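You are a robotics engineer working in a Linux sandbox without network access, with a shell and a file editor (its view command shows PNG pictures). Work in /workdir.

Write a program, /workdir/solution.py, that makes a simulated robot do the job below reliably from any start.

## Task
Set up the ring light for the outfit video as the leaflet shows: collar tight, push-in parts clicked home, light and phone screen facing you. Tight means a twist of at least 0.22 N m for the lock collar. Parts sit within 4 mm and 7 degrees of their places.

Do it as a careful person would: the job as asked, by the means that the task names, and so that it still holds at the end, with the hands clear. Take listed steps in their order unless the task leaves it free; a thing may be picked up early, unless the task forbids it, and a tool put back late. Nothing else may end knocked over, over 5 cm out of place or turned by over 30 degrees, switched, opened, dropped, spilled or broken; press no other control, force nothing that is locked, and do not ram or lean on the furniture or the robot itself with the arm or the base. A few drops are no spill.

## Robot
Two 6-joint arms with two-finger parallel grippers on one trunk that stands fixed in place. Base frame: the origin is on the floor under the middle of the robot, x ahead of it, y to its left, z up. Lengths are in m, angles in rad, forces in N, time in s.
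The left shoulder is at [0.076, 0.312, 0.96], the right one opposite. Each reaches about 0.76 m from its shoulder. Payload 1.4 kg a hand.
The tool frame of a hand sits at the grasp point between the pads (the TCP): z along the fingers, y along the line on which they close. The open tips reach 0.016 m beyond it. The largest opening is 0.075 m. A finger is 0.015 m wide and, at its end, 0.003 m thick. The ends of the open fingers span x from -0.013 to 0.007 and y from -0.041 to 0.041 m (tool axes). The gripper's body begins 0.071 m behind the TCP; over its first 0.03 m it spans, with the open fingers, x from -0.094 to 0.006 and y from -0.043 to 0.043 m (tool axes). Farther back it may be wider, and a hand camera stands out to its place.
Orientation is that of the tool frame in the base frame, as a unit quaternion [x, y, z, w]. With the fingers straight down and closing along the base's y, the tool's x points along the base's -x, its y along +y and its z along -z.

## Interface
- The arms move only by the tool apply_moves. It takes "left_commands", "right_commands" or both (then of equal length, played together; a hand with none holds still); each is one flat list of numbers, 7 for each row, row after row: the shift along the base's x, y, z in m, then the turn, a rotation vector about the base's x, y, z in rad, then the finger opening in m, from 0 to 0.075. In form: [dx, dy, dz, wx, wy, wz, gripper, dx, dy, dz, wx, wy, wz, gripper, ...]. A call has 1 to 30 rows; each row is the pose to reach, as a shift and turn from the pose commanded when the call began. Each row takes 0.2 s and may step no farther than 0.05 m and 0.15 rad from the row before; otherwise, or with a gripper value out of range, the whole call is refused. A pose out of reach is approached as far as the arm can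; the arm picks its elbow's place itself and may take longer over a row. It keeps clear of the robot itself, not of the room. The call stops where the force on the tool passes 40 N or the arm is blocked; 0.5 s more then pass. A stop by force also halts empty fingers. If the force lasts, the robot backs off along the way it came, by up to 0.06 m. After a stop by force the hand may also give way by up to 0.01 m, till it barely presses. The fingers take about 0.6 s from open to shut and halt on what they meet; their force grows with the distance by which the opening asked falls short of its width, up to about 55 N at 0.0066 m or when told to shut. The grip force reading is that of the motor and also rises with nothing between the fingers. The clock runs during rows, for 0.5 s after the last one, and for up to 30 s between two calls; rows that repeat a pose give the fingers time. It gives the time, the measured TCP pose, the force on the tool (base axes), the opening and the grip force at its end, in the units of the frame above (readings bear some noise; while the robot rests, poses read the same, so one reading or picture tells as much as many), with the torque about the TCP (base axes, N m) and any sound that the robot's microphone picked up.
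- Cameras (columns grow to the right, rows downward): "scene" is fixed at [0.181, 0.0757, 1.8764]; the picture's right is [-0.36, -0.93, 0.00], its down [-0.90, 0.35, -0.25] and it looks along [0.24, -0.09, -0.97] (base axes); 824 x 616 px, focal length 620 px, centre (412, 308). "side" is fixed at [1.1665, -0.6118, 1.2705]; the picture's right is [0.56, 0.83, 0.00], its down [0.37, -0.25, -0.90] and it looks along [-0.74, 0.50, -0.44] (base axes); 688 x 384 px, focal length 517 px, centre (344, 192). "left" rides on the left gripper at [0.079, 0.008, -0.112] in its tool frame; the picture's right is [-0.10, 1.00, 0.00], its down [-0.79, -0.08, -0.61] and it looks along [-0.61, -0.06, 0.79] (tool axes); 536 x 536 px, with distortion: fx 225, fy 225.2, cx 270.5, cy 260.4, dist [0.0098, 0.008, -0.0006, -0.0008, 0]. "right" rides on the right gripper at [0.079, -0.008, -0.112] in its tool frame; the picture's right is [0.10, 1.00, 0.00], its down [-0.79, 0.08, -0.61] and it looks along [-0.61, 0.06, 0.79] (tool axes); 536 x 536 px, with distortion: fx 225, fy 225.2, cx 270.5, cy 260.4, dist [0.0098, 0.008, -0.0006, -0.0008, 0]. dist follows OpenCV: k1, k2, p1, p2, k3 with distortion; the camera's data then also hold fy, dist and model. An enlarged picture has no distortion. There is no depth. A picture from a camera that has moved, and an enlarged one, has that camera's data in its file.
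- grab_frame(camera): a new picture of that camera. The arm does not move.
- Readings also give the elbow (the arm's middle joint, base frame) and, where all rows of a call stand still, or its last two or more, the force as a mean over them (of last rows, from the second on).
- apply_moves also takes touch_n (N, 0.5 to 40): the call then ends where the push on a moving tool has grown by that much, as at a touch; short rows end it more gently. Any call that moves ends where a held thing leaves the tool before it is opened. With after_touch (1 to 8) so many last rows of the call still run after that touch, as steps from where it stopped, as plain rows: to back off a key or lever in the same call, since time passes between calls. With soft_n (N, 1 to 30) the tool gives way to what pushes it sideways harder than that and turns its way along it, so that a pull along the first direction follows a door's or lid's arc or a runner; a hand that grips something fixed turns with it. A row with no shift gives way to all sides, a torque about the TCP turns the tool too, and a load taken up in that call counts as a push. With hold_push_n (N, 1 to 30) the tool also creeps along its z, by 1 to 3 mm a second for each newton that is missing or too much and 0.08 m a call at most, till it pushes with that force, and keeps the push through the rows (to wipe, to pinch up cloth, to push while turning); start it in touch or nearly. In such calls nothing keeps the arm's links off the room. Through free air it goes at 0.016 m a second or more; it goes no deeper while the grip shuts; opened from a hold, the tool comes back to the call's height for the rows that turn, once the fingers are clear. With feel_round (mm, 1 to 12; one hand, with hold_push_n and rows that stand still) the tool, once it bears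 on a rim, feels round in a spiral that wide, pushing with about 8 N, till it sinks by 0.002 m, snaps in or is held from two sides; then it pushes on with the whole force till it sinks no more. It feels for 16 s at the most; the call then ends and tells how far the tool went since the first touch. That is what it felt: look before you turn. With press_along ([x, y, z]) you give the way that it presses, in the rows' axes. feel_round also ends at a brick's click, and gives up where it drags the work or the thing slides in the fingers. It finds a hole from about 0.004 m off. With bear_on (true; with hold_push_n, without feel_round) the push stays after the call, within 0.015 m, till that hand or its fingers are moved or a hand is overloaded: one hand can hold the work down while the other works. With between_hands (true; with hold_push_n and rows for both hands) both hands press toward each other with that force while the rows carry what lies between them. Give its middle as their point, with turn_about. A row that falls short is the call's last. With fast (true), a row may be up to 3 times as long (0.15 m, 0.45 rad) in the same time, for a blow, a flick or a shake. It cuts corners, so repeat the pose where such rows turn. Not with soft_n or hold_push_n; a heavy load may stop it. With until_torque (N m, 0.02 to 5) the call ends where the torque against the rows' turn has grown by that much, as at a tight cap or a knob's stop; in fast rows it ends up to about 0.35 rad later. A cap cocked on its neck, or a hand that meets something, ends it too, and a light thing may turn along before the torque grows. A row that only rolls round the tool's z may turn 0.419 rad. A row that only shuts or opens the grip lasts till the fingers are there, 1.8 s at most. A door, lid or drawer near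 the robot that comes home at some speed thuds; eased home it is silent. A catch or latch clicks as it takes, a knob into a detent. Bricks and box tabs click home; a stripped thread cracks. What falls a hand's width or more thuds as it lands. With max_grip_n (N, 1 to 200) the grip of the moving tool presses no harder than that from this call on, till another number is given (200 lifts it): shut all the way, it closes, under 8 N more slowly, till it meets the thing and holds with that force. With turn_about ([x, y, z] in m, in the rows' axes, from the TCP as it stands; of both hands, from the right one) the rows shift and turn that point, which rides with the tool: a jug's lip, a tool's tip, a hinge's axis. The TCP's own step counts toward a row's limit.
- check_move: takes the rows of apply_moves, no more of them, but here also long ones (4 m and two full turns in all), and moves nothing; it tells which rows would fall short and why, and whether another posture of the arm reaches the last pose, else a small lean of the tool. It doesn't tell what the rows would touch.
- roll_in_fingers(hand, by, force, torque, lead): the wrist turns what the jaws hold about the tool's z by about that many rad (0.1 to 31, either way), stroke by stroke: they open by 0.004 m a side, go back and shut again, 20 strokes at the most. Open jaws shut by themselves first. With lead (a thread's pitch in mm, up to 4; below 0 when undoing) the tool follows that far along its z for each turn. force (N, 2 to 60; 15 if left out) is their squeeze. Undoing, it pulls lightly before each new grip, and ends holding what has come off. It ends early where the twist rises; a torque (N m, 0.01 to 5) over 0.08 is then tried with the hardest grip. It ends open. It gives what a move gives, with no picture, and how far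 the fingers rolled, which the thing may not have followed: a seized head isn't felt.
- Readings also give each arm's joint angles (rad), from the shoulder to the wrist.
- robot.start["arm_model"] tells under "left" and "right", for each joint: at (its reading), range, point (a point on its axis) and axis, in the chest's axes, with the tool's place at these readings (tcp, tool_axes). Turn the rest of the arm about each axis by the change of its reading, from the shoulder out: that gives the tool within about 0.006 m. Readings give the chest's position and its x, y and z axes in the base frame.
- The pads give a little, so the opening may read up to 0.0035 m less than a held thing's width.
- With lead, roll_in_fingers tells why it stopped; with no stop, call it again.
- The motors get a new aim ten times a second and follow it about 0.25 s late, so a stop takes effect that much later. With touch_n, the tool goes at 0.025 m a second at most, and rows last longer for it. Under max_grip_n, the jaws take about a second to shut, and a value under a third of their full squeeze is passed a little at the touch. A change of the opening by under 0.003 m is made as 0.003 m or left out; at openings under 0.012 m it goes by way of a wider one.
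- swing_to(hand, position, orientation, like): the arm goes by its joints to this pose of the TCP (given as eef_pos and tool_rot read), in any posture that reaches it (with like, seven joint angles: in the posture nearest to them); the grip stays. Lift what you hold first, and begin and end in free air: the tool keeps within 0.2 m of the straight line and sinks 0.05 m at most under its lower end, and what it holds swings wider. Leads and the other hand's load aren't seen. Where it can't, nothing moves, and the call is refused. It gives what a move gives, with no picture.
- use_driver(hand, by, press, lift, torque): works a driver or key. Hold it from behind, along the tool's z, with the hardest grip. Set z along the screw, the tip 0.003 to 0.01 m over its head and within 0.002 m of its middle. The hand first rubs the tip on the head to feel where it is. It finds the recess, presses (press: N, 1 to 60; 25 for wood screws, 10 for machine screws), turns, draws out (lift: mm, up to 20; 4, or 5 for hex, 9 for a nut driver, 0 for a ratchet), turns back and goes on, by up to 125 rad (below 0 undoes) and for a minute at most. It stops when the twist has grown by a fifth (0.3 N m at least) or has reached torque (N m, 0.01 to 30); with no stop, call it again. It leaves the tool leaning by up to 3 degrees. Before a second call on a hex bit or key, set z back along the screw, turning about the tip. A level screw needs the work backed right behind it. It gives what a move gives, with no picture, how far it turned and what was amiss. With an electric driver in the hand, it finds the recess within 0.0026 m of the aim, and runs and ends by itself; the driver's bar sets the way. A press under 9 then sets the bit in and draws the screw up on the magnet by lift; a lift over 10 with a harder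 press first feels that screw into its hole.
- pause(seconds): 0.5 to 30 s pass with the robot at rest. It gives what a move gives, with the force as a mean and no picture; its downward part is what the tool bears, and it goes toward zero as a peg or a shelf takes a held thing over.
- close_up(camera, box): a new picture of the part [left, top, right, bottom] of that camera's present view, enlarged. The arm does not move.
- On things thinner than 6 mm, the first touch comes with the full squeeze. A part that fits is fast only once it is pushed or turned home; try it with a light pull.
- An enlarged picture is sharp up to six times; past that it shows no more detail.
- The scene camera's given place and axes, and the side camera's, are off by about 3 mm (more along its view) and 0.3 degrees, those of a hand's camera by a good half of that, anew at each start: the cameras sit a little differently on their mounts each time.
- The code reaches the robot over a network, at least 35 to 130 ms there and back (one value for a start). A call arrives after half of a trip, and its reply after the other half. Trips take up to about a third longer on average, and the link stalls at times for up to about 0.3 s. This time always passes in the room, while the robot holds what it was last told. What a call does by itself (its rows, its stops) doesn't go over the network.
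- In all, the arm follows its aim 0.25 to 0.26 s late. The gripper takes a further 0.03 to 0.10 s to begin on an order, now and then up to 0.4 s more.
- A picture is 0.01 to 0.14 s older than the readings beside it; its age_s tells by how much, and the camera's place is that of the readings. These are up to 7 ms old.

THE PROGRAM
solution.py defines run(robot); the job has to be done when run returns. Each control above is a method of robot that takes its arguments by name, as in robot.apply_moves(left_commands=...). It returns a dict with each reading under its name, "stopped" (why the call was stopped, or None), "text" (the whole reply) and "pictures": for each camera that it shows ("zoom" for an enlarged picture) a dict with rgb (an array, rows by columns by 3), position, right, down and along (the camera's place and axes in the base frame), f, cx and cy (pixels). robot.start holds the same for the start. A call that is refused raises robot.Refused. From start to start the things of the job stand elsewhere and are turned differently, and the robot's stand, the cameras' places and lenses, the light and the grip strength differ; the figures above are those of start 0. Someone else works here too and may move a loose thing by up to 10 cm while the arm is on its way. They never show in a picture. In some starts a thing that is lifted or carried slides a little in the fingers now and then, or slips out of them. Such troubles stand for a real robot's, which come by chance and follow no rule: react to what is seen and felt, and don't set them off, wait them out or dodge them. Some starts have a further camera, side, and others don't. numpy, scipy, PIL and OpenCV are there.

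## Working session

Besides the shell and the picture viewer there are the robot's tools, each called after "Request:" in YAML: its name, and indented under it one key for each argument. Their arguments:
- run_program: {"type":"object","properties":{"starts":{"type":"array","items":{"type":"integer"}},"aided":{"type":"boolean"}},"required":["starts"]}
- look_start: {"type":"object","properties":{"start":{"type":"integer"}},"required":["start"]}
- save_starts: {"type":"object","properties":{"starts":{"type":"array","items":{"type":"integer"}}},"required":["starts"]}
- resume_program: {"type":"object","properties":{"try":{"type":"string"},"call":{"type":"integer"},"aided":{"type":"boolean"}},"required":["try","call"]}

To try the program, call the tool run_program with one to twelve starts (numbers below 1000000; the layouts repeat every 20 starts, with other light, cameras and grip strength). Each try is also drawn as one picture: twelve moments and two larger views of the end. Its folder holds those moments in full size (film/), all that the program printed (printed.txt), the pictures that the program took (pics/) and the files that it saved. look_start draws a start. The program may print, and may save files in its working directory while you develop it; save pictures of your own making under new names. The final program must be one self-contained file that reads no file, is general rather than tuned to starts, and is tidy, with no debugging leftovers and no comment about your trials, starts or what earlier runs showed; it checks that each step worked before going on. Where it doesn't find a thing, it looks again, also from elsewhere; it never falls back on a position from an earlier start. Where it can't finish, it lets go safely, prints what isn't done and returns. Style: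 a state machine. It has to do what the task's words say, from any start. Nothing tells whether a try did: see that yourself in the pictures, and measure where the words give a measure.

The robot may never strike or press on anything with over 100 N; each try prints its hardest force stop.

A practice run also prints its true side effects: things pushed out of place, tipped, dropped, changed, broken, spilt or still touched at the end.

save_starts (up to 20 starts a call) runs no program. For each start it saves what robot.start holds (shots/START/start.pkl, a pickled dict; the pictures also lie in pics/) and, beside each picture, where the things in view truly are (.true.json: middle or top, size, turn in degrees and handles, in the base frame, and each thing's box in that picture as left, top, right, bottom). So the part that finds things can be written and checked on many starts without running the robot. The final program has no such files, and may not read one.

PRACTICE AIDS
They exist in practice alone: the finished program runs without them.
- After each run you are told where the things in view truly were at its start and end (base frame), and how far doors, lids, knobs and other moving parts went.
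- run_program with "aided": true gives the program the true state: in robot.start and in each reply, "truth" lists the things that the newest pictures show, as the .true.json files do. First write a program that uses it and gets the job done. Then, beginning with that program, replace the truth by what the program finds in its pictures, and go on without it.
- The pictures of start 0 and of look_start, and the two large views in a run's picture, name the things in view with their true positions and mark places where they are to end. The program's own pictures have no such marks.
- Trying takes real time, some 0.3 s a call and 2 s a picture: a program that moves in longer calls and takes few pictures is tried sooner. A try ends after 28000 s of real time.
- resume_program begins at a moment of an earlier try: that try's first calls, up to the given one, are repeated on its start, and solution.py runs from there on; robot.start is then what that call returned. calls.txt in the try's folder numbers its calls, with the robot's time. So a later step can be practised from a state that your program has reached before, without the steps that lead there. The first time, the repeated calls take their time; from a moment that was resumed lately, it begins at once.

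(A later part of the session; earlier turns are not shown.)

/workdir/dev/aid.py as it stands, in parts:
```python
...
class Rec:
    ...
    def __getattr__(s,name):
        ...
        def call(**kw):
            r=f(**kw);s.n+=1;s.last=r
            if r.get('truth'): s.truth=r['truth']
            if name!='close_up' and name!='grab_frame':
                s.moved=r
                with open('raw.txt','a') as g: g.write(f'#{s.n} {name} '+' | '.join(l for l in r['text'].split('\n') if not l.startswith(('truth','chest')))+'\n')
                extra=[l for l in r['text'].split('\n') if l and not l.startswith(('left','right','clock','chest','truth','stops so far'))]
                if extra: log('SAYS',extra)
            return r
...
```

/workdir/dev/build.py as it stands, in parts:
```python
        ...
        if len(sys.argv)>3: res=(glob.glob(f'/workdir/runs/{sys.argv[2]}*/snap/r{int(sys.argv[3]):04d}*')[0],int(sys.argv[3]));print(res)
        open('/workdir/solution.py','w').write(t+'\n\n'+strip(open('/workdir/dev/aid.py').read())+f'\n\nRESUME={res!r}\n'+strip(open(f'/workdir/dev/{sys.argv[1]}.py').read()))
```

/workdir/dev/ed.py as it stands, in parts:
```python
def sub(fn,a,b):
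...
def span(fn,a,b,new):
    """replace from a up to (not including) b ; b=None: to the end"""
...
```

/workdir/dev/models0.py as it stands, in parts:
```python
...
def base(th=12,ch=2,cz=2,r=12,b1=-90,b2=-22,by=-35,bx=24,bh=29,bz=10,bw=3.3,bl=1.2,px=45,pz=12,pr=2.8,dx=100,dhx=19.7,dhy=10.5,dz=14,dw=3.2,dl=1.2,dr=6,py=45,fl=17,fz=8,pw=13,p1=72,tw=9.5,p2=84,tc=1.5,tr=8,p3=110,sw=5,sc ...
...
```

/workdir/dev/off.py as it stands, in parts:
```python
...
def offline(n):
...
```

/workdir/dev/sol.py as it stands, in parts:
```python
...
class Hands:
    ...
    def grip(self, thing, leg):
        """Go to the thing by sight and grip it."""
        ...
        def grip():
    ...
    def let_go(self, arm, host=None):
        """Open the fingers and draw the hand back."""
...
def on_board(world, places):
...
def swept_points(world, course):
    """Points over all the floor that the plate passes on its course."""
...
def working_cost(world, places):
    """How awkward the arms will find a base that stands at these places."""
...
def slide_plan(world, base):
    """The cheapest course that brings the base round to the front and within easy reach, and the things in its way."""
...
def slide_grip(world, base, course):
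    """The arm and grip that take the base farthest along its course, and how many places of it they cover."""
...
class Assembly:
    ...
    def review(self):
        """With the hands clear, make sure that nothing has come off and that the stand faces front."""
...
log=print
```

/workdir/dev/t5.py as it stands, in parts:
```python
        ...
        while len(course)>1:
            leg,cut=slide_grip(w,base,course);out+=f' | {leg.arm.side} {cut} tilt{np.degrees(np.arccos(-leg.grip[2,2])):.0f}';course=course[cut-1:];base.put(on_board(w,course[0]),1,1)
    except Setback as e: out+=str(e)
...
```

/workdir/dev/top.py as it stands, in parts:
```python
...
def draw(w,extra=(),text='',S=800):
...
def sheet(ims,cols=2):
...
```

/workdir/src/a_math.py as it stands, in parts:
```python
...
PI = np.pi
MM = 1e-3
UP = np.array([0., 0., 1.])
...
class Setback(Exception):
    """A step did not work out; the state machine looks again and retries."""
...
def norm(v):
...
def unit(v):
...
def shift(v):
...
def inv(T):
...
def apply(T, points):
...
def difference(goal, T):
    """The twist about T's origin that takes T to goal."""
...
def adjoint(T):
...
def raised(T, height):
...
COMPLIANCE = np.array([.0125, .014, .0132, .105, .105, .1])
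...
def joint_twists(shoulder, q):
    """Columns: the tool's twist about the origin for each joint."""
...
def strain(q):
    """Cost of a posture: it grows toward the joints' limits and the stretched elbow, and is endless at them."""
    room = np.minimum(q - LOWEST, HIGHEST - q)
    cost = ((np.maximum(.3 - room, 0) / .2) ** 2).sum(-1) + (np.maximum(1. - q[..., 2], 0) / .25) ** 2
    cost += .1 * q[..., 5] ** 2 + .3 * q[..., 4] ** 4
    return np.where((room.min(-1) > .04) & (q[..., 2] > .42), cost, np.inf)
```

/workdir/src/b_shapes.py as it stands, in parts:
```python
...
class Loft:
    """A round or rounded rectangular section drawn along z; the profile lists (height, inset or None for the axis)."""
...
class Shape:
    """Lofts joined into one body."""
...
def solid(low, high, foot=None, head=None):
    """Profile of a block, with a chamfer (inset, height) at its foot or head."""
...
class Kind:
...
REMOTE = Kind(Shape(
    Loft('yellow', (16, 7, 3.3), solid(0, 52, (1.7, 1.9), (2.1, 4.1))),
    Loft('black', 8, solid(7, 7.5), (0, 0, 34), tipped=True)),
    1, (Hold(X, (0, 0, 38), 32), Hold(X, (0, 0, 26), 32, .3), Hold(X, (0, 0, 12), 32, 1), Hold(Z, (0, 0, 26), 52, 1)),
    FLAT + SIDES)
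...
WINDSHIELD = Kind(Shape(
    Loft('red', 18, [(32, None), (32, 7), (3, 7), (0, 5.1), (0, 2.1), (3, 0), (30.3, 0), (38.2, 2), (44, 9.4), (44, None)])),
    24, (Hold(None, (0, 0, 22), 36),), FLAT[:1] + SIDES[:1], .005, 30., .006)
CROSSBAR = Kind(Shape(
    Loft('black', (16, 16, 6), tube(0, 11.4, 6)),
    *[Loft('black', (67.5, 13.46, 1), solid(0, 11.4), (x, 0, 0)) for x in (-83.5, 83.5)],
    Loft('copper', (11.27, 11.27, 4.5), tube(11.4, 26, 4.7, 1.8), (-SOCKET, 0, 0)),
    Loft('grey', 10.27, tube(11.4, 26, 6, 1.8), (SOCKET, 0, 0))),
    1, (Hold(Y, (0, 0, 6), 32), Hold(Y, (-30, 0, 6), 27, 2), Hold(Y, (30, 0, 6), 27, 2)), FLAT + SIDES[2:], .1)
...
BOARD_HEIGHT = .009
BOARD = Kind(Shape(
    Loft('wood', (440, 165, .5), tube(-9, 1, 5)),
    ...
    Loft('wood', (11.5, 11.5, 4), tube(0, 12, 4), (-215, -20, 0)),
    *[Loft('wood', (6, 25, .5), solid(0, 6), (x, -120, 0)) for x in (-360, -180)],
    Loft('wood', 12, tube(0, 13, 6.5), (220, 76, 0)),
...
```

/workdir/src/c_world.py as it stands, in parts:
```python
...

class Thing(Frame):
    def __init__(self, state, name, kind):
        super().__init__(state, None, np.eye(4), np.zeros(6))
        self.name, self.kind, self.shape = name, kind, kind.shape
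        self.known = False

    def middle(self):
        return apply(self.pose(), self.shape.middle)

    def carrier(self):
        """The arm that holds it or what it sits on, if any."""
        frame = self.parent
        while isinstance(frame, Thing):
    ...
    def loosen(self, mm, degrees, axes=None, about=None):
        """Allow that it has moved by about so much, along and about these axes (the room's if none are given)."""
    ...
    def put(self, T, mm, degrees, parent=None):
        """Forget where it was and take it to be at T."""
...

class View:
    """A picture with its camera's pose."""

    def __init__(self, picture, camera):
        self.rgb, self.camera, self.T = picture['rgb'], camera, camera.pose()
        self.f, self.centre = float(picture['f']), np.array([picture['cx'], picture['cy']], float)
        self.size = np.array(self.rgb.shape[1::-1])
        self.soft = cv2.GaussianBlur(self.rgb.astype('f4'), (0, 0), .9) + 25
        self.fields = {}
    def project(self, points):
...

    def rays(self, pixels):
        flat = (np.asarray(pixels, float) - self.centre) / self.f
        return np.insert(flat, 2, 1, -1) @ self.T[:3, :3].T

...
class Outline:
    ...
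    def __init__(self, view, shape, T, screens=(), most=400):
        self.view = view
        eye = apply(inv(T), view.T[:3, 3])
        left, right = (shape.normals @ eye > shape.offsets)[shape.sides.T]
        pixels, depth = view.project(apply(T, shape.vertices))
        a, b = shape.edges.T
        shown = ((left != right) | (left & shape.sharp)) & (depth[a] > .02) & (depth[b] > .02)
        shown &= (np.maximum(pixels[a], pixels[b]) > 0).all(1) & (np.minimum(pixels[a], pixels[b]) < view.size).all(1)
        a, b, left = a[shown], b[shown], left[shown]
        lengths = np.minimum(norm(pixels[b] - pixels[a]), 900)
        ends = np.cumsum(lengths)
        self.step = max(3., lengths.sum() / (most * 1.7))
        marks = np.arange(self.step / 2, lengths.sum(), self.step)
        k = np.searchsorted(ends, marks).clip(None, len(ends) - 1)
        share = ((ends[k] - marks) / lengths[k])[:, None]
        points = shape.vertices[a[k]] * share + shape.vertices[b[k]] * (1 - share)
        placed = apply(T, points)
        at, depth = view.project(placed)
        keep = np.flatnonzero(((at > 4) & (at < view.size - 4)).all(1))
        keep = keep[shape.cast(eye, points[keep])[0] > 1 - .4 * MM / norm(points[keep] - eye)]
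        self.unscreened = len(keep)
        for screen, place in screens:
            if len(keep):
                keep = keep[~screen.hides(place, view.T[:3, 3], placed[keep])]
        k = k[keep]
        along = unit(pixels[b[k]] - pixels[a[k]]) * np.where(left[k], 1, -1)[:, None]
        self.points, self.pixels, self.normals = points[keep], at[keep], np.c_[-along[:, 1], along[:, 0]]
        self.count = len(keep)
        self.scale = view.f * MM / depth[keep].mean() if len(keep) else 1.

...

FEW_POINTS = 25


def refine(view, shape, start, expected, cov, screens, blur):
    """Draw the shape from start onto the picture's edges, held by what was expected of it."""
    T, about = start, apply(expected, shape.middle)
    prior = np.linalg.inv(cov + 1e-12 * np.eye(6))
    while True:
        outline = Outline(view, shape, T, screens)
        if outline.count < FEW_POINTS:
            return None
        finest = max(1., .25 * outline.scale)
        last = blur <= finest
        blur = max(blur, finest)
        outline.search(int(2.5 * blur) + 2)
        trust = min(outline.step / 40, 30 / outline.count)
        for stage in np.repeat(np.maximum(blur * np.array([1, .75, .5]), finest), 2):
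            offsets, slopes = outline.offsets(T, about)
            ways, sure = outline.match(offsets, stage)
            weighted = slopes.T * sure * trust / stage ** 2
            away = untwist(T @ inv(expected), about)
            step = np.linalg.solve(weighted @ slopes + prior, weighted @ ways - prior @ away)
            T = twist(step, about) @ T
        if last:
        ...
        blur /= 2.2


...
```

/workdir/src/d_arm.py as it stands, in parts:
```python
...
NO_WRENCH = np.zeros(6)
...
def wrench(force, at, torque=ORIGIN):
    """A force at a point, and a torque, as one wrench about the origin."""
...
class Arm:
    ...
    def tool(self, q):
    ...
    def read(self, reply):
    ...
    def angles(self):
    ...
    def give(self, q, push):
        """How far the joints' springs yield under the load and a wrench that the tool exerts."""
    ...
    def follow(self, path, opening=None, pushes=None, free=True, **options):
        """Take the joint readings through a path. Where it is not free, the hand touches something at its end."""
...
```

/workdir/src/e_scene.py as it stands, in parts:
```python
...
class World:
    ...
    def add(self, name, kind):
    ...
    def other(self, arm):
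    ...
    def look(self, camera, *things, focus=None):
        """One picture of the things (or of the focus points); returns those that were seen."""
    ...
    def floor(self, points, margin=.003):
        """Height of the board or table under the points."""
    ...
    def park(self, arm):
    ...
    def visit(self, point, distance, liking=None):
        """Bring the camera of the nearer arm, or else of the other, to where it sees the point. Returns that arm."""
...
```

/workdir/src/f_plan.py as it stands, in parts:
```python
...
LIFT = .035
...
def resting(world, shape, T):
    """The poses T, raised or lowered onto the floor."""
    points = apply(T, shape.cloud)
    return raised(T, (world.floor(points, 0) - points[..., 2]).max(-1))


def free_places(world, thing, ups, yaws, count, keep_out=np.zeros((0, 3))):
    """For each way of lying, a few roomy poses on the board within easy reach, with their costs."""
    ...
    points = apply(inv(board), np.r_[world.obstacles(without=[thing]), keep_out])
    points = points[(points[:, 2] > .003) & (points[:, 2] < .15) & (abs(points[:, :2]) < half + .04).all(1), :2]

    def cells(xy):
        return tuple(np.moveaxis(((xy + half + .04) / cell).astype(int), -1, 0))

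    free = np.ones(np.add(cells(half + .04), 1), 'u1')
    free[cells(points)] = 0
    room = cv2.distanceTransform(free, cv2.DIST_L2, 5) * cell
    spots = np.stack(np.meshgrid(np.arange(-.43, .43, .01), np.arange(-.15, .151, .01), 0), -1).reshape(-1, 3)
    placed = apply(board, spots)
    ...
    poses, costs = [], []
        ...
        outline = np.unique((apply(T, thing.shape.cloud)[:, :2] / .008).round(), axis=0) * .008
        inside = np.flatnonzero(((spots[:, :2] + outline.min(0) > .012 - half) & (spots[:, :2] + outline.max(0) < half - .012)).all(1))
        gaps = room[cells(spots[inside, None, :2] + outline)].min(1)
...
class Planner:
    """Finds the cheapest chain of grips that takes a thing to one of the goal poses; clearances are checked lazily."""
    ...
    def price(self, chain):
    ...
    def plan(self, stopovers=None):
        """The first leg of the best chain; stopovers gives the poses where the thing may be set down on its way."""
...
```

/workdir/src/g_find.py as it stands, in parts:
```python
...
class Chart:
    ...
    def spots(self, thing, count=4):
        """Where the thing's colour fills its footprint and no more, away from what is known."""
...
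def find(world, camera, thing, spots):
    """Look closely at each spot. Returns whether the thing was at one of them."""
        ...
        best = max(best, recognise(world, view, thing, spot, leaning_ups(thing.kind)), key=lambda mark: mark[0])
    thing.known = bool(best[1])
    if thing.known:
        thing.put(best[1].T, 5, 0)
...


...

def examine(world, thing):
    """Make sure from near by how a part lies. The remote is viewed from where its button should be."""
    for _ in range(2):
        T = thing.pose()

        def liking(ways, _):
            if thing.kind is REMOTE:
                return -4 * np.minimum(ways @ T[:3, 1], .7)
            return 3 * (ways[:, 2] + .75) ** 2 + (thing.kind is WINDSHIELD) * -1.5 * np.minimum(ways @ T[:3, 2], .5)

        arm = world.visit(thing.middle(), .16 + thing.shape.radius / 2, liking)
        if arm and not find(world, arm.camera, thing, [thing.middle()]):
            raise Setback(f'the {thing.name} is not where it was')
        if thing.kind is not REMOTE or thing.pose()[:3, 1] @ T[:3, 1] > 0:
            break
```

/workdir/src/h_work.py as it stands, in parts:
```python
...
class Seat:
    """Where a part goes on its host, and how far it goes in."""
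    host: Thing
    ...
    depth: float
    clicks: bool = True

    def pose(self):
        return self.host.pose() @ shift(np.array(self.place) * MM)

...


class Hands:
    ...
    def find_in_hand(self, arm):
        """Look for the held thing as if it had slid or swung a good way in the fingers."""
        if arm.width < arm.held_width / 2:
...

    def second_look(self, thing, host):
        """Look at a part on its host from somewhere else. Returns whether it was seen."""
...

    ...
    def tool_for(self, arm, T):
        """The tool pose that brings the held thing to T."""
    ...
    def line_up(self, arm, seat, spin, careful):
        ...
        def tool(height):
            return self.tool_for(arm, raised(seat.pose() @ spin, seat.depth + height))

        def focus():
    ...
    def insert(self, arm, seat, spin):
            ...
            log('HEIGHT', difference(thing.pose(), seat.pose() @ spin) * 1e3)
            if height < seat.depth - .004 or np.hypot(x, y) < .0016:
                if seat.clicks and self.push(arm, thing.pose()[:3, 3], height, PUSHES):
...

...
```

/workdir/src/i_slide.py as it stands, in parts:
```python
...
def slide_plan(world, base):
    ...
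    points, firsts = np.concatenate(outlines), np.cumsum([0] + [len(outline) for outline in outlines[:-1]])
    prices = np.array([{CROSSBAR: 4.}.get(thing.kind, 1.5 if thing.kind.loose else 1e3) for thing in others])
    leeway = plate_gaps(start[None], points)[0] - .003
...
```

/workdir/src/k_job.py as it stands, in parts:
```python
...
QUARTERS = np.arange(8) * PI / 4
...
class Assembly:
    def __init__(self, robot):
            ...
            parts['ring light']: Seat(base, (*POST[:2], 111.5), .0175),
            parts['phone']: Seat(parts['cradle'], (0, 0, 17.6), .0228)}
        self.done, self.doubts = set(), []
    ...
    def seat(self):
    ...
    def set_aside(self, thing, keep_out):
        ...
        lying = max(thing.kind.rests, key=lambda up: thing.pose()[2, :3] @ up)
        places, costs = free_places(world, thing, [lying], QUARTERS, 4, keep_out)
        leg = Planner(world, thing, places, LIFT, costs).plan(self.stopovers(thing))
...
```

View /workdir/v/a.jpg

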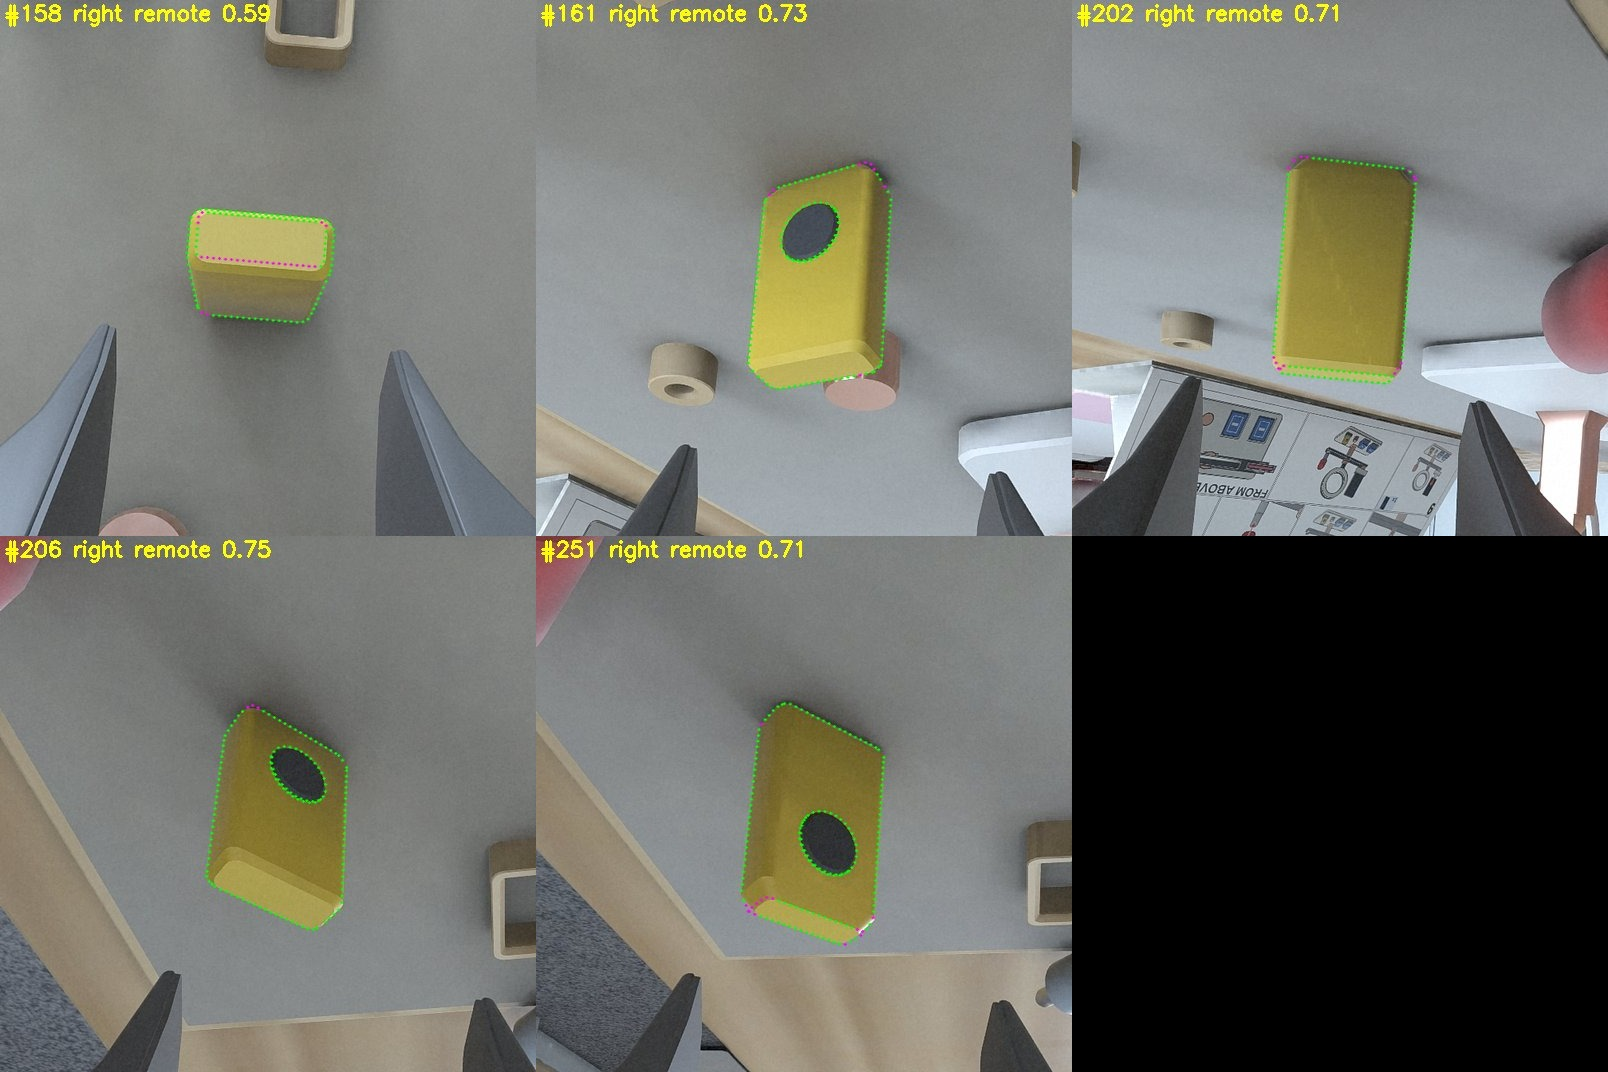

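```bash
cd /workdir/dev; cat > e1.py <<'E'
from ed import *
span('c_world.py',"        pixels, depth = view.project(apply(T, shape.vertices))\n","        placed = apply(T, points)\n",'''        shown = (left != right) | (left & shape.sharp)
        ends, within = view.crop(T, shape.vertices[shape.edges[shown]])
        left = left[shown][within]
        pixels, depths = view.project(apply(T, ends))
        spans = pixels[:, 1] - pixels[:, 0]
        lengths = norm(spans)
        totals = np.cumsum(lengths)
        self.step = max(3., lengths.sum() / (most * 1.7))
        marks = np.arange(self.step / 2, lengths.sum(), self.step)
        k = np.searchsorted(totals, marks).clip(None, len(totals) - 1)
        share = (totals[k] - marks) / lengths[k]
        weights = np.c_[share, 1 - share] / depths[k]
        points = (ends[k] * weights[..., None]).sum(1) / weights.sum(1, keepdims=True)
''')
sub('c_world.py',"unit(pixels[b[k]] - pixels[a[k]]) *","unit(spans[k]) *")
sub('c_world.py',"    def rays(self, pixels):",'''    def crop(self, T, edges):
        """The pieces of a shape's edges that lie in the picture and not too near the lens, and which edges have one."""
        local = apply(inv(self.T) @ T, edges)
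        flat, depth = local[..., :2] * self.f + self.centre * local[..., 2:], local[..., 2:]
        a, b = np.moveaxis(np.concatenate([flat, self.size * depth - flat, depth - NEAREST], -1), 1, 0)
        cuts = a / np.where(a == b, 1e-9, a - b)
        shares = np.c_[np.where(a < 0, cuts, 0).max(1), np.where(b < 0, cuts, 1).min(1)]
        within = (np.maximum(a, b) > 0).all(1) & (shares[:, 0] < shares[:, 1])
        return (edges[:, :1] + shares[..., None] * np.diff(edges, axis=1))[within], within

    def rays(self, pixels):''')
sub('c_world.py',"class View:","NEAREST = .05\nFEW_POINTS = 25\n\n\nclass View:")
sub('c_world.py',"FEW_POINTS = 25\n\n\ndef refine","def refine")
sub('c_world.py',"        self.known = False\n","        self.known = self.examined = False\n        self.bother = 0.\n")
sub('a_math.py',"    cost += .1 * q[..., 5] ** 2","    cost += (np.maximum(.65 - q[..., 2], 0) / .08) ** 2 + .1 * q[..., 5] ** 2")
# floor with the crossbar's rests
sub('b_shapes.py',"BOARD = Kind(Shape(","RESTS = ((-360, -120, 0), (-180, -120, 0))\nREST_SIZE = (6, 25, 6)\nBOARD = Kind(Shape(")
sub('b_shapes.py',"*[Loft('wood', (6, 25, .5), solid(0, 6), (x, -120, 0)) for x in (-360, -180)],","*[Loft('wood', (*REST_SIZE[:2], .5), solid(0, REST_SIZE[2]), rest) for rest in RESTS],")
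sub('f_plan.py',"""    return raised(T, (world.floor(points, 0) - points[..., 2]).max(-1))""",
"""    local = apply(inv(world.board.pose()), points)[..., None, :2] / MM
    on_rest = (abs(local - np.array(RESTS)[:, :2]) < REST_SIZE[:2]).all(-1).any(-1) & (shape is CROSSBAR.shape)
    return raised(T, (world.floor(points, 0) + REST_SIZE[2] * MM * on_rest - points[..., 2]).max(-1))""")
sub('f_plan.py','''"""The poses T, raised or lowered onto the floor."""''','''"""The poses T, raised or lowered onto the floor, or for the crossbar onto its two low rests."""''')
sub('f_plan.py',"""    points = points[(points[:, 2] > .003) & (points[:, 2] < .15) & (abs(points[:, :2]) < half + .04).all(1), :2]
""","""    lowest, overhang = (.007, .045) if thing.kind is CROSSBAR else (.003, -.012)
    points = points[(points[:, 2] > lowest) & (points[:, 2] < .15) & (abs(points[:, :2]) < half + .08).all(1), :2]
""")
sub('f_plan.py',"((xy + half + .04) / cell)","((xy + half + .08) / cell)")
sub('f_plan.py',"cells(half + .04)","cells(half + .08)")
sub('f_plan.py',"""((spots[:, :2] + outline.min(0) > .012 - half) & (spots[:, :2] + outline.max(0) < half - .012)).all(1))""",
"""(np.maximum(-spots[:, :2] - outline.min(0), spots[:, :2] + outline.max(0)) < half + overhang).all(1))""")
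sub('f_plan.py',"np.arange(-.43, .43, .01), np.arange(-.15, .151, .01)","np.arange(-.42, .421, .01), np.arange(-.14, .141, .01)")
sub('i_slide.py',"1.5 if thing.kind.loose else 1e3) for","1.5 if thing.kind.loose else 1e3) + thing.bother for")
sub('k_job.py',"""        examine(world, thing)
        lying = max""","""        thing.bother += 3
        examine(world, thing)
        lying = max""")
sub('k_job.py',"free_places(world, thing, [lying], QUARTERS, 4, keep_out)","free_places(world, thing, [lying], np.arange(24) * PI / 12, 2, keep_out)")
# examine only once
sub('g_find.py',"""    thing.known = bool(best[1])
    if thing.known:""","""    thing.known, thing.examined = bool(best[1]), False
    if thing.known:""")
span('g_find.py','def examine(world, thing):','NOTHING_AFTER','') if 0 else None
s=open('/workdir/src/g_find.py').read();s=s[:s.index('def examine(world, thing):')]+'''def examine(world, thing):
    """Make sure from near by how a part lies. The remote is viewed from where its button should be, until that is seen."""
    for _ in range(0 if thing.examined else 2):
        T = thing.pose()

        def liking(ways, _):
            if thing.kind is REMOTE:
                return -4 * np.minimum(ways @ T[:3, 1], .7)
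            return 3 * (ways[:, 2] + .75) ** 2 + (thing.kind is WINDSHIELD) * -1.5 * np.minimum(ways @ T[:3, 2], .5)

        arm = world.visit(thing.middle(), .16 + thing.shape.radius / 2, liking)
        if not arm:
            return
        if not find(world, arm.camera, thing, [thing.middle()]):
            raise Setback(f'the {thing.name} is not where it was')
        front = -thing.pose()[:3, 1]
        thing.examined = thing.kind is not REMOTE or unit(arm.camera.pose()[:3, 3] - thing.middle()) @ front > .25
        if thing.examined or front[2] < -.8:
            return
'''
open('/workdir/src/g_find.py','w').write(s)
# work
sub('h_work.py','''"""Where a part goes on its host, and how far it goes in."""''','''"""Where a part goes on its host, how far it goes in, and how far in front of that it has to start."""''')
sub('h_work.py',"    clicks: bool = True\n","    clicks: bool = True\n    ahead: float = 0.\n")
sub('h_work.py',"""            return self.tool_for(arm, raised(seat.pose() @ spin, seat.depth + height))
""","""            ahead = seat.ahead * np.interp(height, (.004, .03), (0, 1))
            return self.tool_for(arm, seat.pose() @ shift([0, -ahead, seat.depth + height]) @ spin)
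""")
sub('k_job.py',"(0, 0, 17.6), .0228)","(0, 0, 17.6), .0228, ahead=.025)")
span('h_work.py','        """Look for the held thing as if it had slid','    def second_look','''        """Look for the held thing as if it had slid or swung a good way in the fingers, with the other hand too if need be."""
        world, thing = self.world, arm.held
        if arm.width < arm.held_width / 2:
            return False
        thing.loosen([5, 1, 5], [3, 12, 3], arm.pose(), arm.pose()[:3, 3])
        if world.look(arm.camera, thing):
            return True
        watcher = self.watcher(arm, thing.middle())
        seen = bool(watcher and world.look(watcher.camera, thing))
        world.park(world.other(arm))
        return seen

''')
sub('h_work.py',"            if height < seat.depth - .004 or np.hypot(x, y) < .0016:","            if np.hypot(x, y) < (.005 if height < seat.depth - .004 else .0016):")
E
cat ed.py; python e1.py; python build.py x9; python t16.py 2>&1| tail -8; python t13.py 1 4 7 11 18 | tail -8
```

```text
def sub(fn,a,b):
    fn='/workdir/src/'+fn if '/' not in fn else fn
    t=open(fn).read(); assert t.count(a)>=1,(fn,a); open(fn,'w').write(t.replace(a,b,1))
def span(fn,a,b,new):
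    """replace from a up to (not including) b ; b=None: to the end"""
    fn='/workdir/src/'+fn if '/' not in fn else fn
    t=open(fn).read();i=t.index(a);j=t.index(b,i+1) if b else len(t);open(fn,'w').write(t[:i]+new+t[j:])
Traceback (most recent call last):
  File "/workdir/dev/t16.py", line 3, in <module>
    A,_=load('027_start24','r0034');w=A.world;course,block=slide_plan(w,A.base);print([b.name for b in block],course[0],course[-1])
                                                           ~~~~~~~~~~^^^^^^^^^^
  File "/workdir/dev/sol.py", line 2115, in slide_plan
    prices = np.array([{CROSSBAR: 4.}.get(thing.kind, 1.5 if thing.kind.loose else 1e3) + thing.bother for thing in others])
                                                                                          ^^^^^^^^^^^^
AttributeError: 'Thing' object has no attribute 'bother'Traceback (most recent call last):
  File "/workdir/dev/t13.py", line 7, in <module>
    w=fake(n);tr=w.robot.truth;t0=time.process_time()
  File "/workdir/dev/det.py", line 20, in fake
    r=Fake(n);w=World(r)
  File "/workdir/dev/det.py", line 6, in __init__
    d=pickle.load(open(glob.glob(f'/workdir/runs/02[56]_start{n}/tiles.pkl')[0],'rb'));s.n=0;s.truth=d['truth']
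                       ~~~~~~~~~~~~~~~~~~~~~~~~~~~~~~~~~~~~~~~~~~~~~~~~~~~~~^^^
IndexError: list index out of range
```

```bash
cd /workdir/dev; python - <<'E'
from ed import *
sub('c_world.py',"        self.known = self.examined = False\n        self.bother = 0.\n","")
sub('c_world.py',"class Thing(Frame):\n","class Thing(Frame):\n    known = examined = False\n    bother = 0.\n\n")
E
python build.py x9; cat > t17.py <<'E'
from top import *
import sys
ims=[]
for n in range(20):
    w,T=offline(n);base=T['base'];out=f'{n} ';t=time.process_time();ex=[]
    try:
      for it in range(8):
        course,block=slide_plan(w,base)
        if not block: break
        thing=block[0];thing.bother+=3;ex.append((apply(thing.pose(),thing.shape.cloud),(255,100,255)))
        try:
            lying = max(thing.kind.rests, key=lambda up: thing.pose()[2, :3] @ up)
            places,costs=free_places(w,thing,[lying],np.arange(24)*PI/12,2,swept_points(w,course))
            P=Planner(w,thing,places,LIFT,costs);leg=Planner.plan.__globals__['_plan'](P,lambda: free_places(w,thing,thing.kind.rests,QUARTERS,3))
            out+=f'{thing.name}({len(places)},{P.price(P.chain):.0f},{len(P.chain)}) ';thing.put(places[leg.goal] if leg.stopover is None else leg.stopover,1,1)
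        except Setback as e: out+=f'[{e}] '
      out+=f'{course[0]*[1e3,1e3,57]} -> {course[-1]*1e3} cost {working_cost(w,course[-1:])}'
      ex.append((swept_points(w,course),(0,220,0)))
      while len(course)>1:
            leg,cut=slide_grip(w,base,course);out+=f' | {leg.arm.side} {cut}';course=course[cut-1:];base.put(on_board(w,course[0]),1,1)
    except Setback as e: out+=str(e)
    print(out,'cpu%.1f'%(time.process_time()-t),flush=True);ims.append(draw(w,ex,str(n),S=440))
sheet(ims,4)
E
(OMP_NUM_THREADS=1 python t17.py > /tmp/t17.txt &) ; OMP_NUM_THREADS=1 python t13.py 21 24 27 31 38 | tail -8; sleep 45; cat /tmp/t17.txt
```

```text
21  base:74/92 ring:68/84 phon:57/57 crad:63/88 cros:66/85 batt:MISS seco:MISS remo:68/79(y-180) coll:60/91 knob:69/92 wind:76/78 micr:55/83 cpu17
24  base:73/86 ring:59/90 phon:57/79 crad:64/93 cros:50/84(t20:2) batt:71/77 seco:69/72 remo:67/87 coll:64/82 knob:76/63 wind:70/80 micr:65/88 cpu16
27  base:74/89 ring:69/86 phon:54/63 crad:68/90 cros:69/88 batt:72/83 seco:71/83 remo:67/79(e[4,-4,-6])(t77:54)(y-83) coll:61/89 knob:69/75 wind:73/80 micr:60/80 cpu17
31  base:70/87 ring:67/89 phon:48/68 crad:66/91 cros:66/84 batt:67/76 seco:68/75 remo:64/74 coll:57/89 knob:70/90 wind:62/80 micr:62/84 cpu16
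38  base:70/91 ring:68/84 phon:49/60 crad:65/91 cros:63/89 batt:68/81 seco:69/82 remo:66/73 coll:60/89 knob:65/74 wind:69/80 micr:57/88 cpu16
0 remote(48,0,1) battery(48,3,1) [ 0. 40.  0.] -> [130. -70.   0.] cost [0.08] | right 16 cpu0.8
1 [ 63.76 -37.14 -98.49] -> [ 25. -70.   0.] cost [0.01] | right 26 cpu0.1
2 crossbar(22,5,1) [-13.23  50.46 176.09] -> [ 40. -85.   0.] cost [0.65] | right 33 | right 13 cpu0.9
3 crossbar(26,3,1) [  58.78  -36.05 -100.48] -> [ 40. -70.   0.] cost [0.] | right 23 cpu0.4
4 crossbar(22,5,1) [ 0. 40.  0.] -> [ 70. -55.   0.] cost [0.] | right 11 cpu0.5
5 remote(48,1,1) crossbar(26,16,1) battery(48,2,1) microphone(48,4,1) [ 0. 40.  0.] -> [ 10. -85.   0.] cost [1.96] | right 12 cpu2.6
6 knob(48,2,1) [ 0. 40.  0.] -> [ 10. -85.   0.] cost [0.07] | right 12 cpu2.8
7 battery(48,1,1) knob(48,4,1) [ -4.   -31.   114.41] -> [115. -85.   0.] cost [1.17] | left 34 cpu2.5
8 battery(48,3,1) [ 0.04 38.03  0.  ] -> [130. -70.   0.] cost [0.01] | right 16 cpu0.2
9 battery(48,2,1) collar(48,5,1) [-68.    63.    90.53] -> [100. -70.   0.] cost [0.] | left 36 cpu2.1
10 crossbar(32,4,1) knob(48,3,1) [ 0. 40.  0.] -> [ 25. -85.   0.] cost [0.38] | right 12 cpu2.6
11 [62.    1.   71.63] -> [ 40. -85.   0.] cost [1.03] | right 22 cpu0.0
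12 second battery(48,1,1) knob(48,2,1) [ 30.89 -29.56  87.55] -> [ 55. -85.   0.] cost [0.] | right 23 cpu2.3
13 collar(48,3,1) [64.47 35.65 96.5 ] -> [ 55. -85.   0.] cost [0.] | left 30 cpu2.1
14 [68.47  2.44 83.57] -> [ 85. -85.   0.] cost [1.37] | right 25 cpu0.1
15 [ 0.13 41.99 -0.  ] -> [55.  5.  0.] cost [1.1] | right 7 cpu0.0
16 battery(48,2,1) [-46.53  45.62 -83.57] -> [ 40. -85.   0.] cost [0.] | right 30 cpu0.4
17 second battery(48,1,1) [ -7.   -63.   -87.55] -> [ 55. -85.   0.] cost [1.77] | left 26 cpu0.3
18 crossbar(28,17,1) microphone(48,4,1) windshield(48,12,2) windshield(48,2,1) [ 0.08 38.99 -0.  ] -> [ 25. -70.   0.] cost [0.] | right 11 cpu3.3
19 windshield(48,10,2) [-12.   18.   96.5] -> [ 85. -70.   0.] cost [0.66] | right 29 cpu1.0
```

```bash
cd /workdir/dev; cat > over.py <<'E'
def experiment(A):
    w=A.world;p=A.part;seat=A.seat
    leg=Planner(w,p,[p.pose()],LIFT,tilt_cost=12.).plan();arm=leg.arm
    A.hands.grip(p,leg);point=p.pose()[:3,3];start=arm.pose();q=arm.q.copy();w.clicked=False
    def go(fs,sign=0,**o):
        arm.drag=np.sign(arm.give(q,wrench(-UP*10*sign,point))-arm.give(q,NO_WRENCH))
        r=arm.follow([q]*len(fs),pushes=[wrench(-UP*f,point) for f in fs],free=False,**o)
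        log('GO',fs[-1],o,r,'F',arm.force,'T',arm.torque,'moved',difference(arm.pose(),start)*1e3,'lead',difference(arm.tool(arm.aim),arm.tool(arm.q))*1e3,w.clicked);return r
    def see():
        w.look(arm.camera,seat.host,p);log('TRUE',[(o['name'],o['centre']) for o in w.robot.truth if 'phone' in o['name']])
    see()
    go([-1,-2,-2,-2],-1);see()
    go([-3,-3,-3],-1);see()
    go([0,3,6,9,12,15,18,20,20],1);see()
    J=adjoint(shift(-point))@joint_twists(arm.parent.local,arm.angles());log('K',np.linalg.inv(J@np.diag(COMPLIANCE)@J.T)[2]*1e-3)
    go([22,24,24,24],1,hold_push_n=24.,press_along=[0,0,-1])
    for k in range(5):
        if go([24]*6,1,hold_push_n=30.,press_along=[0,0,-1]): break
    see()
    go([20,16,12,8,4,0,0],0)
    A.hands.let_go(arm,seat.host);see()
experiment(A);name='review';A.done.add(A.part)
E
python build.py x9 027_start21 699
```

```text
('/workdir/runs/027_start21/snap/r0699_inspect.pkl', 699)
```

Request:
resume_program:
  try: "027_start21"
  call: 699
  aided: true

```text
start 21: the program ran to its end; ended at 1243 s after 34 calls; force stops 0; side effects: none; picture: runs/028_start21/film.png
truly, at the start (base frame, m): light stand base middle [0.469, -0.177, 0.793], turned 172.0 degrees; shutter remote middle [0.732, -0.355, 0.727], turned 121.0 degrees; crossbar middle [0.317, 0.194, 0.737], turned 91.0 degrees; phone middle [0.479, 0.232, 0.8], turned -89.0 degrees; battery pack middle [0.351, -0.491, 0.742], turned -118.0 degrees; battery pack middle [0.361, -0.422, 0.742], turned -5.0 degrees; dimmer knob middle [0.515, -0.319, 0.738], turned -176.0 degrees; lock collar middle [0.554, -0.497, 0.737], turned -78.0 degrees; ring light middle [0.6, 0.189, 0.82], turned -89.0 degrees; phone cradle middle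 [0.481, 0.102, 0.768], turned -89.0 degrees; microphone middle [0.501, -0.54, 0.74], turned 142.0 degrees; microphone windshield middle [0.373, -0.34, 0.747], turned 131.0 degrees; beige felt board middle [0.503, -0.113, 0.731], turned -89.0 degrees
truly, at the end (base frame, m): light stand base middle [0.427, -0.12, 0.793], turned -89.0 degrees; shutter remote middle [0.392, -0.218, 0.771], turned -89.0 degrees; crossbar middle [0.473, -0.12, 0.817], turned -88.0 degrees; phone middle [0.468, 0.014, 0.905], turned -87.0 degrees; battery pack middle [0.391, -0.097, 0.759], turned 92.0 degrees; battery pack middle [0.389, -0.029, 0.759], turned 91.0 degrees; dimmer knob middle [0.392, -0.163, 0.755], turned 174.0 degrees; lock collar middle [0.472, -0.119, 0.824], turned -66.0 degrees; ring light middle [0.472, -0.119, 0.932], turned -89.0 degrees; phone cradle middle [0.469, 0.015, 0.855], turned -88.0 degrees; microphone middle [0.477, -0.255, 0.855], turned 148.0 degrees; microphone windshield middle [0.477, -0.255, 0.885], turned -94.0 degrees; floral shorts middle [0.459, 0.469, 0.754], its own corners (two of the hem, then the upper outer ends) [[0.449, 0.423, 0.721], [0.578, 0.432, 0.721], [0.578, 0.536, 0.725], [0.429, 0.562, 0.722]], the middle of its top edge [0.535, 0.489, 0.721], 18% lying open
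The stand is set up.
```

```bash
cd /workdir/dev; grep -E 'GO|TRUE|SAYS| K ' ../runs/028_start21/log.txt | sed "s/'press_along': \[0, 0, -1\]//" | cut -c1-290; grep let_go ../runs/028_start21/log.txt
```

```text
#706 TRUE [('phone', [0.467, 0.014, 0.905]), ('phone cradle', [0.468, 0.015, 0.855]), ('microphone', [0.477, -0.255, 0.855]), ('microphone windshield', [0.477, -0.255, 0.885])]
#707 GO -2 {} None F [-3.5  1.9 -3.8] T [-0.04 -0.03 -0.03] moved [ 0.27  0.53  2.01 -2.38  0.59  3.16] lead [  5.46  -2.94   7.24 -20.55 -27.2   -4.14] False
#708 TRUE [('phone', [0.468, 0.014, 0.907]), ('phone cradle', [0.468, 0.015, 0.855]), ('microphone', [0.477, -0.255, 0.855]), ('microphone windshield', [0.477, -0.255, 0.885])]
#709 GO -3 {} None F [ 3.6 -2.2 -0.3] T [0.08 0.07 0.  ] moved [ 0.56  0.06  2.11 -4.44  0.61  6.47] lead [  4.24  -6.4   12.03 -31.8  -32.6   -5.79] False
#710 TRUE [('phone', [0.468, 0.014, 0.906]), ('phone cradle', [0.468, 0.015, 0.855]), ('microphone', [0.477, -0.255, 0.855]), ('microphone windshield', [0.477, -0.255, 0.885])]
#711 GO 20 {} None F [-0.6  0.7 19.4] T [-0.42  0.15  0.02] moved [-1.17  2.89 -6.75 18.41 23.86  2.62] lead [-30.31  30.68 -80.6  203.19 194.68  10.07] False
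#712 TRUE [('phone', [0.468, 0.015, 0.905]), ('phone cradle', [0.468, 0.015, 0.855]), ('microphone', [0.477, -0.255, 0.855]), ('microphone windshield', [0.477, -0.255, 0.885])]
#712 K [ 3.51 -1.78  2.13  0.83  1.28 -0.31]
#713 GO 24 {'hold_push_n': 24.0, } None F [ 1.1 -0.3 22.8] T [ 0.17  0.19 -0.05] moved [-2.81  3.04 -8.84  9.51 21.5   2.43] lead [-34.38  35.77 -80.71 223.68 220.25  21.39] False
#714 GO 24 {'hold_push_n': 30.0, } None F [ 0.  0. 28.] T [ 0.21  0.34 -0.07] moved [ -2.04   2.63 -10.58   9.74  13.24   2.77] lead [-35.45  36.4  -76.71 235.87 223.23  19.81] False
#715 SAYS ['stopped in row 5 (left hand): the arm was blocked; the commanded pose is now the measured one']
#715 GO 24 {'hold_push_n': 30.0, } stopped in row 5 (left hand): the arm was blocked; the commanded pose is now the measured one F [ 0.3 -0.5  2.1] T [ 0.07  0.04 -0.03] moved [-0.52  0.62 -2.19 -9.36 -0.52  4.  ] lead [-0.  0.  0.  0.  0.  0.] False
#716 TRUE [('phone', [0.468, 0.015, 0.905]), ('phone cradle', [0.469, 0.015, 0.855]), ('microphone', [0.477, -0.255, 0.855]), ('microphone windshield', [0.477, -0.255, 0.885])]
#717 GO 0 {} None F [-3.9  3.1  1.2] T [-0.06  0.04  0.03] moved [-0.03  1.58 -3.87  3.16  8.87  3.43] lead [ 0.58 -1.66 -0.    2.32 -1.98 -4.84] False
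#720 TRUE [('phone', [0.468, 0.014, 0.905]), ('phone cradle', [0.469, 0.015, 0.855]), ('microphone', [0.477, -0.255, 0.855]), ('microphone windshield', [0.477, -0.255, 0.885])]
#719   move left 8 line let_go at [456.  43. 981.] short [ 3.  -3.  16.4] 2.2deg F [ 2. -1.  2.] w26.0
```

```bash
cd /workdir/runs; grep -A14 '^#801' 022*/log.txt | tail -16| cut -c1-190; tail -5 024*/log.txt | cut -c1-190;  grep -E '^#66[3-7] ' 027_start21/raw.txt | sed 's/right_[a-z_ ]*: [^|]*| //g; s/left_tool_rot[^|]*| //; s/left_elbow[^|]*| //' | cut -c1-420
```

```text
#801   move left 3 push insert at [480. -14. 967.] short [ 0.2  0.5 -3.4] 0.5deg F [ 5. -2. -1.] w7.9 push [-0. -0. -1.]
#802   left cradle ok  q0.76 s2 n61 moved [ 2.4 -0.4  1.5] 1.0deg err [-2.1  1.5 -3.4] cpu0.0
#802   left phone ok  q0.49 s5 n403 moved [ 0.2 -5.1  2.7] 3.7deg err [-3.5 -2.  -2.9] cpu0.2
#802 HEIGHT [ -2.95  -7.2    2.93 -18.34  17.02  -1.49]
#803 SAYS ['heard: snap']
#803   move left 4 push insert at [476. -12. 957.] short [ 2.1 -2.2  5.8] 1.0deg F [ 1. -1. 12.] w7.9 push [ -0.  -0. -14.]
#804   move left 3 push insert at [476. -14. 964.] short [ 1.5 -0.2 -2.4] 0.6deg F [-4.  1. -3.] w7.9 push [-0. -0. -1.]
#805   left cradle ok  q0.77 s1 n54 moved [-0.9  0.  -0.2] 0.5deg err [-0.3  1.6 -1.1] cpu0.1
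#805   left phone ok  q0.52 s2 n395 moved [ 0.  -4.6  2.3] 4.2deg err [-3.4 -5.6 -0.9] cpu0.2
#805 HEIGHT [ -3.28 -15.7    4.2  -87.1   12.7   -3.13]
#806   move left 8 line insert at [477. -15. 995.] short [-0.1  1.5  1.4] 0.3deg F [-5.  2. -4.] w7.9
#807   move left 4 travel line_up at [ 479.   -7. 1013.] short [ 0.6 -0.5  0.6] 0.4deg F [-5.  2. -4.] w7.9
#808   left cradle ok  q0.73 s1 n79 moved [ 1.4 -0.6  1. ] 0.8deg err [-0.2  1.6 -1.1] cpu0.0
#808   left phone ok  q0.53 s1 n417 moved [ 0.1 -2.2  1.3] 2.0deg err [-2.4 -8.1  0.8] cpu0.3
#809   move left 6 line line_up at [478.  -8. 995.] short [ 0.8 -0.8 -3.4] 0.3deg F [ 4. -1. -0.] w7.9
#818 SAYS ['heard: snap']
#818   move left 4 ramp push at [471.  -7. 949.] short [ 1.4 -1.7  4.6] 0.8deg F [ 2. -0. 19.] w7.9 push [ -0.  -0. -20.]
#819   move left 8 ramp push at [473.  -9. 958.] short [-1.6 -0.5 -3.9] 0.7deg F [ 2. -1. -1.] w7.9 push [-0. -0. -1.]
#821   move left 8 line let_go at [ 476.   24. 1001.] short [-2.9  1.7 -1.5] 0.9deg F [ 4. -1.  1.] w26.1
#821 PRESSED True
#663 apply_moves clock: 1162.7 | left_eef_pos: [0.4661, 0.0064, 0.9602] | left_ft_force: [2.1, 0.1, 15.4] | left_ft_torque: [0.08, 0.07, -0.01] | left_width: 0.008 | left_grasp_force: 51.3 | left_joint angles: [0.503, 0.586, 0.0, 1.223, 0.869, 1.0, -0.887] | left joints allow a turn about the tool's z of: [1.047, -2.967]
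#664 apply_moves clock: 1164.1 | left_eef_pos: [0.4639, 0.008, 0.9591] | left_ft_force: [-1.2, 0.3, 13.3] | left_ft_torque: [0.01, 0.04, -0.02] | left_width: 0.008 | left_grasp_force: 50.5 | left_joint angles: [0.503, 0.574, 0.0, 1.244, 0.86, 1.002, -0.89] | left joints allow a turn about the tool's z of: [1.047, -2.967]
#665 apply_moves clock: 1165.1 | left_eef_pos: [0.4639, 0.0072, 0.9574] | left_ft_force: [-2.3, 2.2, 18.7] | left_ft_torque: [-0.33, 0.07, -0.02] | left_width: 0.008 | left_grasp_force: 51.1 | left_joint angles: [0.504, 0.586, 0.0, 1.229, 0.871, 1.002, -0.888] | left joints allow a turn about the tool's z of: [1.047, -2.967]
#666 apply_moves clock: 1167.3 | left_eef_pos: [0.4665, 0.0054, 0.9675] | left_ft_force: [-4.9, 3.2, -3.5] | left_ft_torque: [-0.08, -0.08, -0.05] | left_width: 0.008 | left_grasp_force: 51.3 | left_joint angles: [0.504, 0.571, 0.0, 1.225, 0.86, 0.997, -0.885] | left joints allow a turn about the tool's z of: [1.047, -2.967]
#667 apply_moves clock: 1168.7 | left_eef_pos: [0.4661, 0.0055, 0.9686] | left_ft_force: [1.5, 0.0, 1.4] | left_mean force: [1.98, -0.66, 0.13] | left_ft_torque: [0.02, 0.02, 0.0] | left_width: 0.026 | left_grasp_force: 0.0 | left_joint angles: [0.504, 0.571, 0.0, 1.22, 0.869, 0.998, -0.89] | left joints allow a turn about the tool's z of: [1.047, -2.967]
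```

```bash
cd /workdir/dev; python - <<'E'
from ed import *
sub('/workdir/dev/aid.py',"            if name!='close_up' and name!='grab_frame':","            if name=='close_up' and ('heard' in r['text'] or r.get('heard')): log('SAYS in picture',r.get('heard'),r['text'][-200:])\n            if name!='close_up' and name!='grab_frame':")
E
cat > over.py <<'E'
def experiment(A):
    w=A.world;p=A.part;seat=A.seat
    leg=Planner(w,p,[p.pose()],LIFT,tilt_cost=12.).plan();arm=leg.arm
    A.hands.grip(p,leg);point=p.pose()[:3,3];start=arm.pose();q=arm.q.copy();w.clicked=False
    def go(fs,sign=0,**o):
        arm.drag=np.sign(arm.give(q,wrench(-UP*10*sign,point))-arm.give(q,NO_WRENCH))
        r=arm.follow([q]*len(fs),pushes=[wrench(-UP*f,point) for f in fs],free=False,**o)
        log('GO',fs[-1],o,r,'F',arm.force,'moved',difference(arm.pose(),start)[:3]*1e3,w.clicked);return r
    def see():
        w.look(arm.camera,seat.host);log('TRUE',[(o['centre'],o['top_z']) for o in w.robot.truth if o['name'].startswith('phone')])
    see();log('KEYS',list(w.robot.last),w.robot.last['text'][:300])
    for f in (2,4,6,8,10,13,16):
        go([-f+1,-f,-f],-1);see()
        if arm.pose()[2,3]-start[2,3]>.009: break
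    for f in (0,3,6,9,12,15,18,21):
        go([f-2,f-1,f,f],1);see()
    go([20,16,12,8,4,0,0],0)
    A.hands.let_go(arm,seat.host);see()
experiment(A);name='review';A.done.add(A.part);A.review=lambda:None;A.review.__name__='tick_off'
E
python build.py x9 027_start21 699
```

```text
('/workdir/runs/027_start21/snap/r0699_inspect.pkl', 699)
```

Request:
resume_program:
  try: "027_start21"
  call: 699
  aided: true

```text
start 21: the program crashed; ended at 1219 s after 10 calls; force stops 0; side effects: rl phone is still touched; picture: runs/029_start21/film.png
truly, at the start (base frame, m): light stand base middle [0.469, -0.177, 0.793], turned 172.0 degrees; shutter remote middle [0.732, -0.355, 0.727], turned 121.0 degrees; crossbar middle [0.317, 0.194, 0.737], turned 91.0 degrees; phone middle [0.479, 0.232, 0.8], turned -89.0 degrees; battery pack middle [0.351, -0.491, 0.742], turned -118.0 degrees; battery pack middle [0.361, -0.422, 0.742], turned -5.0 degrees; dimmer knob middle [0.515, -0.319, 0.738], turned -176.0 degrees; lock collar middle [0.554, -0.497, 0.737], turned -78.0 degrees; ring light middle [0.6, 0.189, 0.82], turned -89.0 degrees; phone cradle middle [0.481, 0.102, 0.768], turned -89.0 degrees; microphone middle [0.501, -0.54, 0.74], turned 142.0 degrees; microphone windshield middle [0.373, -0.34, 0.747], turned 131.0 degrees; beige felt board middle [0.503, -0.113, 0.731], turned -89.0 degrees
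truly, at the end (base frame, m): light stand base middle [0.427, -0.12, 0.793], turned -89.0 degrees; shutter remote middle [0.392, -0.218, 0.771], turned -89.0 degrees; crossbar middle [0.473, -0.12, 0.817], turned -88.0 degrees; phone middle [0.467, 0.014, 0.905], turned -88.0 degrees; battery pack middle [0.391, -0.097, 0.759], turned 92.0 degrees; battery pack middle [0.389, -0.029, 0.759], turned 91.0 degrees; dimmer knob middle [0.392, -0.163, 0.755], turned 174.0 degrees; lock collar middle [0.472, -0.119, 0.824], turned -66.0 degrees; ring light middle [0.472, -0.119, 0.932], turned -89.0 degrees; phone cradle middle [0.468, 0.015, 0.855], turned -88.0 degrees; microphone middle [0.477, -0.255, 0.855], turned 148.0 degrees; microphone windshield middle [0.477, -0.255, 0.885], turned -94.0 degrees; beige felt board middle [0.501, -0.109, 0.731], turned -89.0 degrees; leaflet middle [0.81, -0.016, 0.853], turned -87.0 degrees
Traceback (most recent call last):
  File "solution.py", line 2661, in run
    L=dict(A=A,name=name,w=A.world);exec(open('/workdir/dev/over.py').read(),globals(),L);name=L['name']
                                    ~~~~^^^^^^^^^^^^^^^^^^^^^^^^^^^^^^^^^^^^^^^^^^^^^^^^^
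  File "<string>", line 19, in <module>
  File "<string>", line 11, in experiment
  File "<string>", line 10, in see
KeyError: 'top_z'
```

```bash
cd /workdir/dev; grep -E 'GO|TRUE|SAYS|KEYS|Error' ../runs/029_start21/log.txt | cut -c1-490
```

```text
(no output)
```

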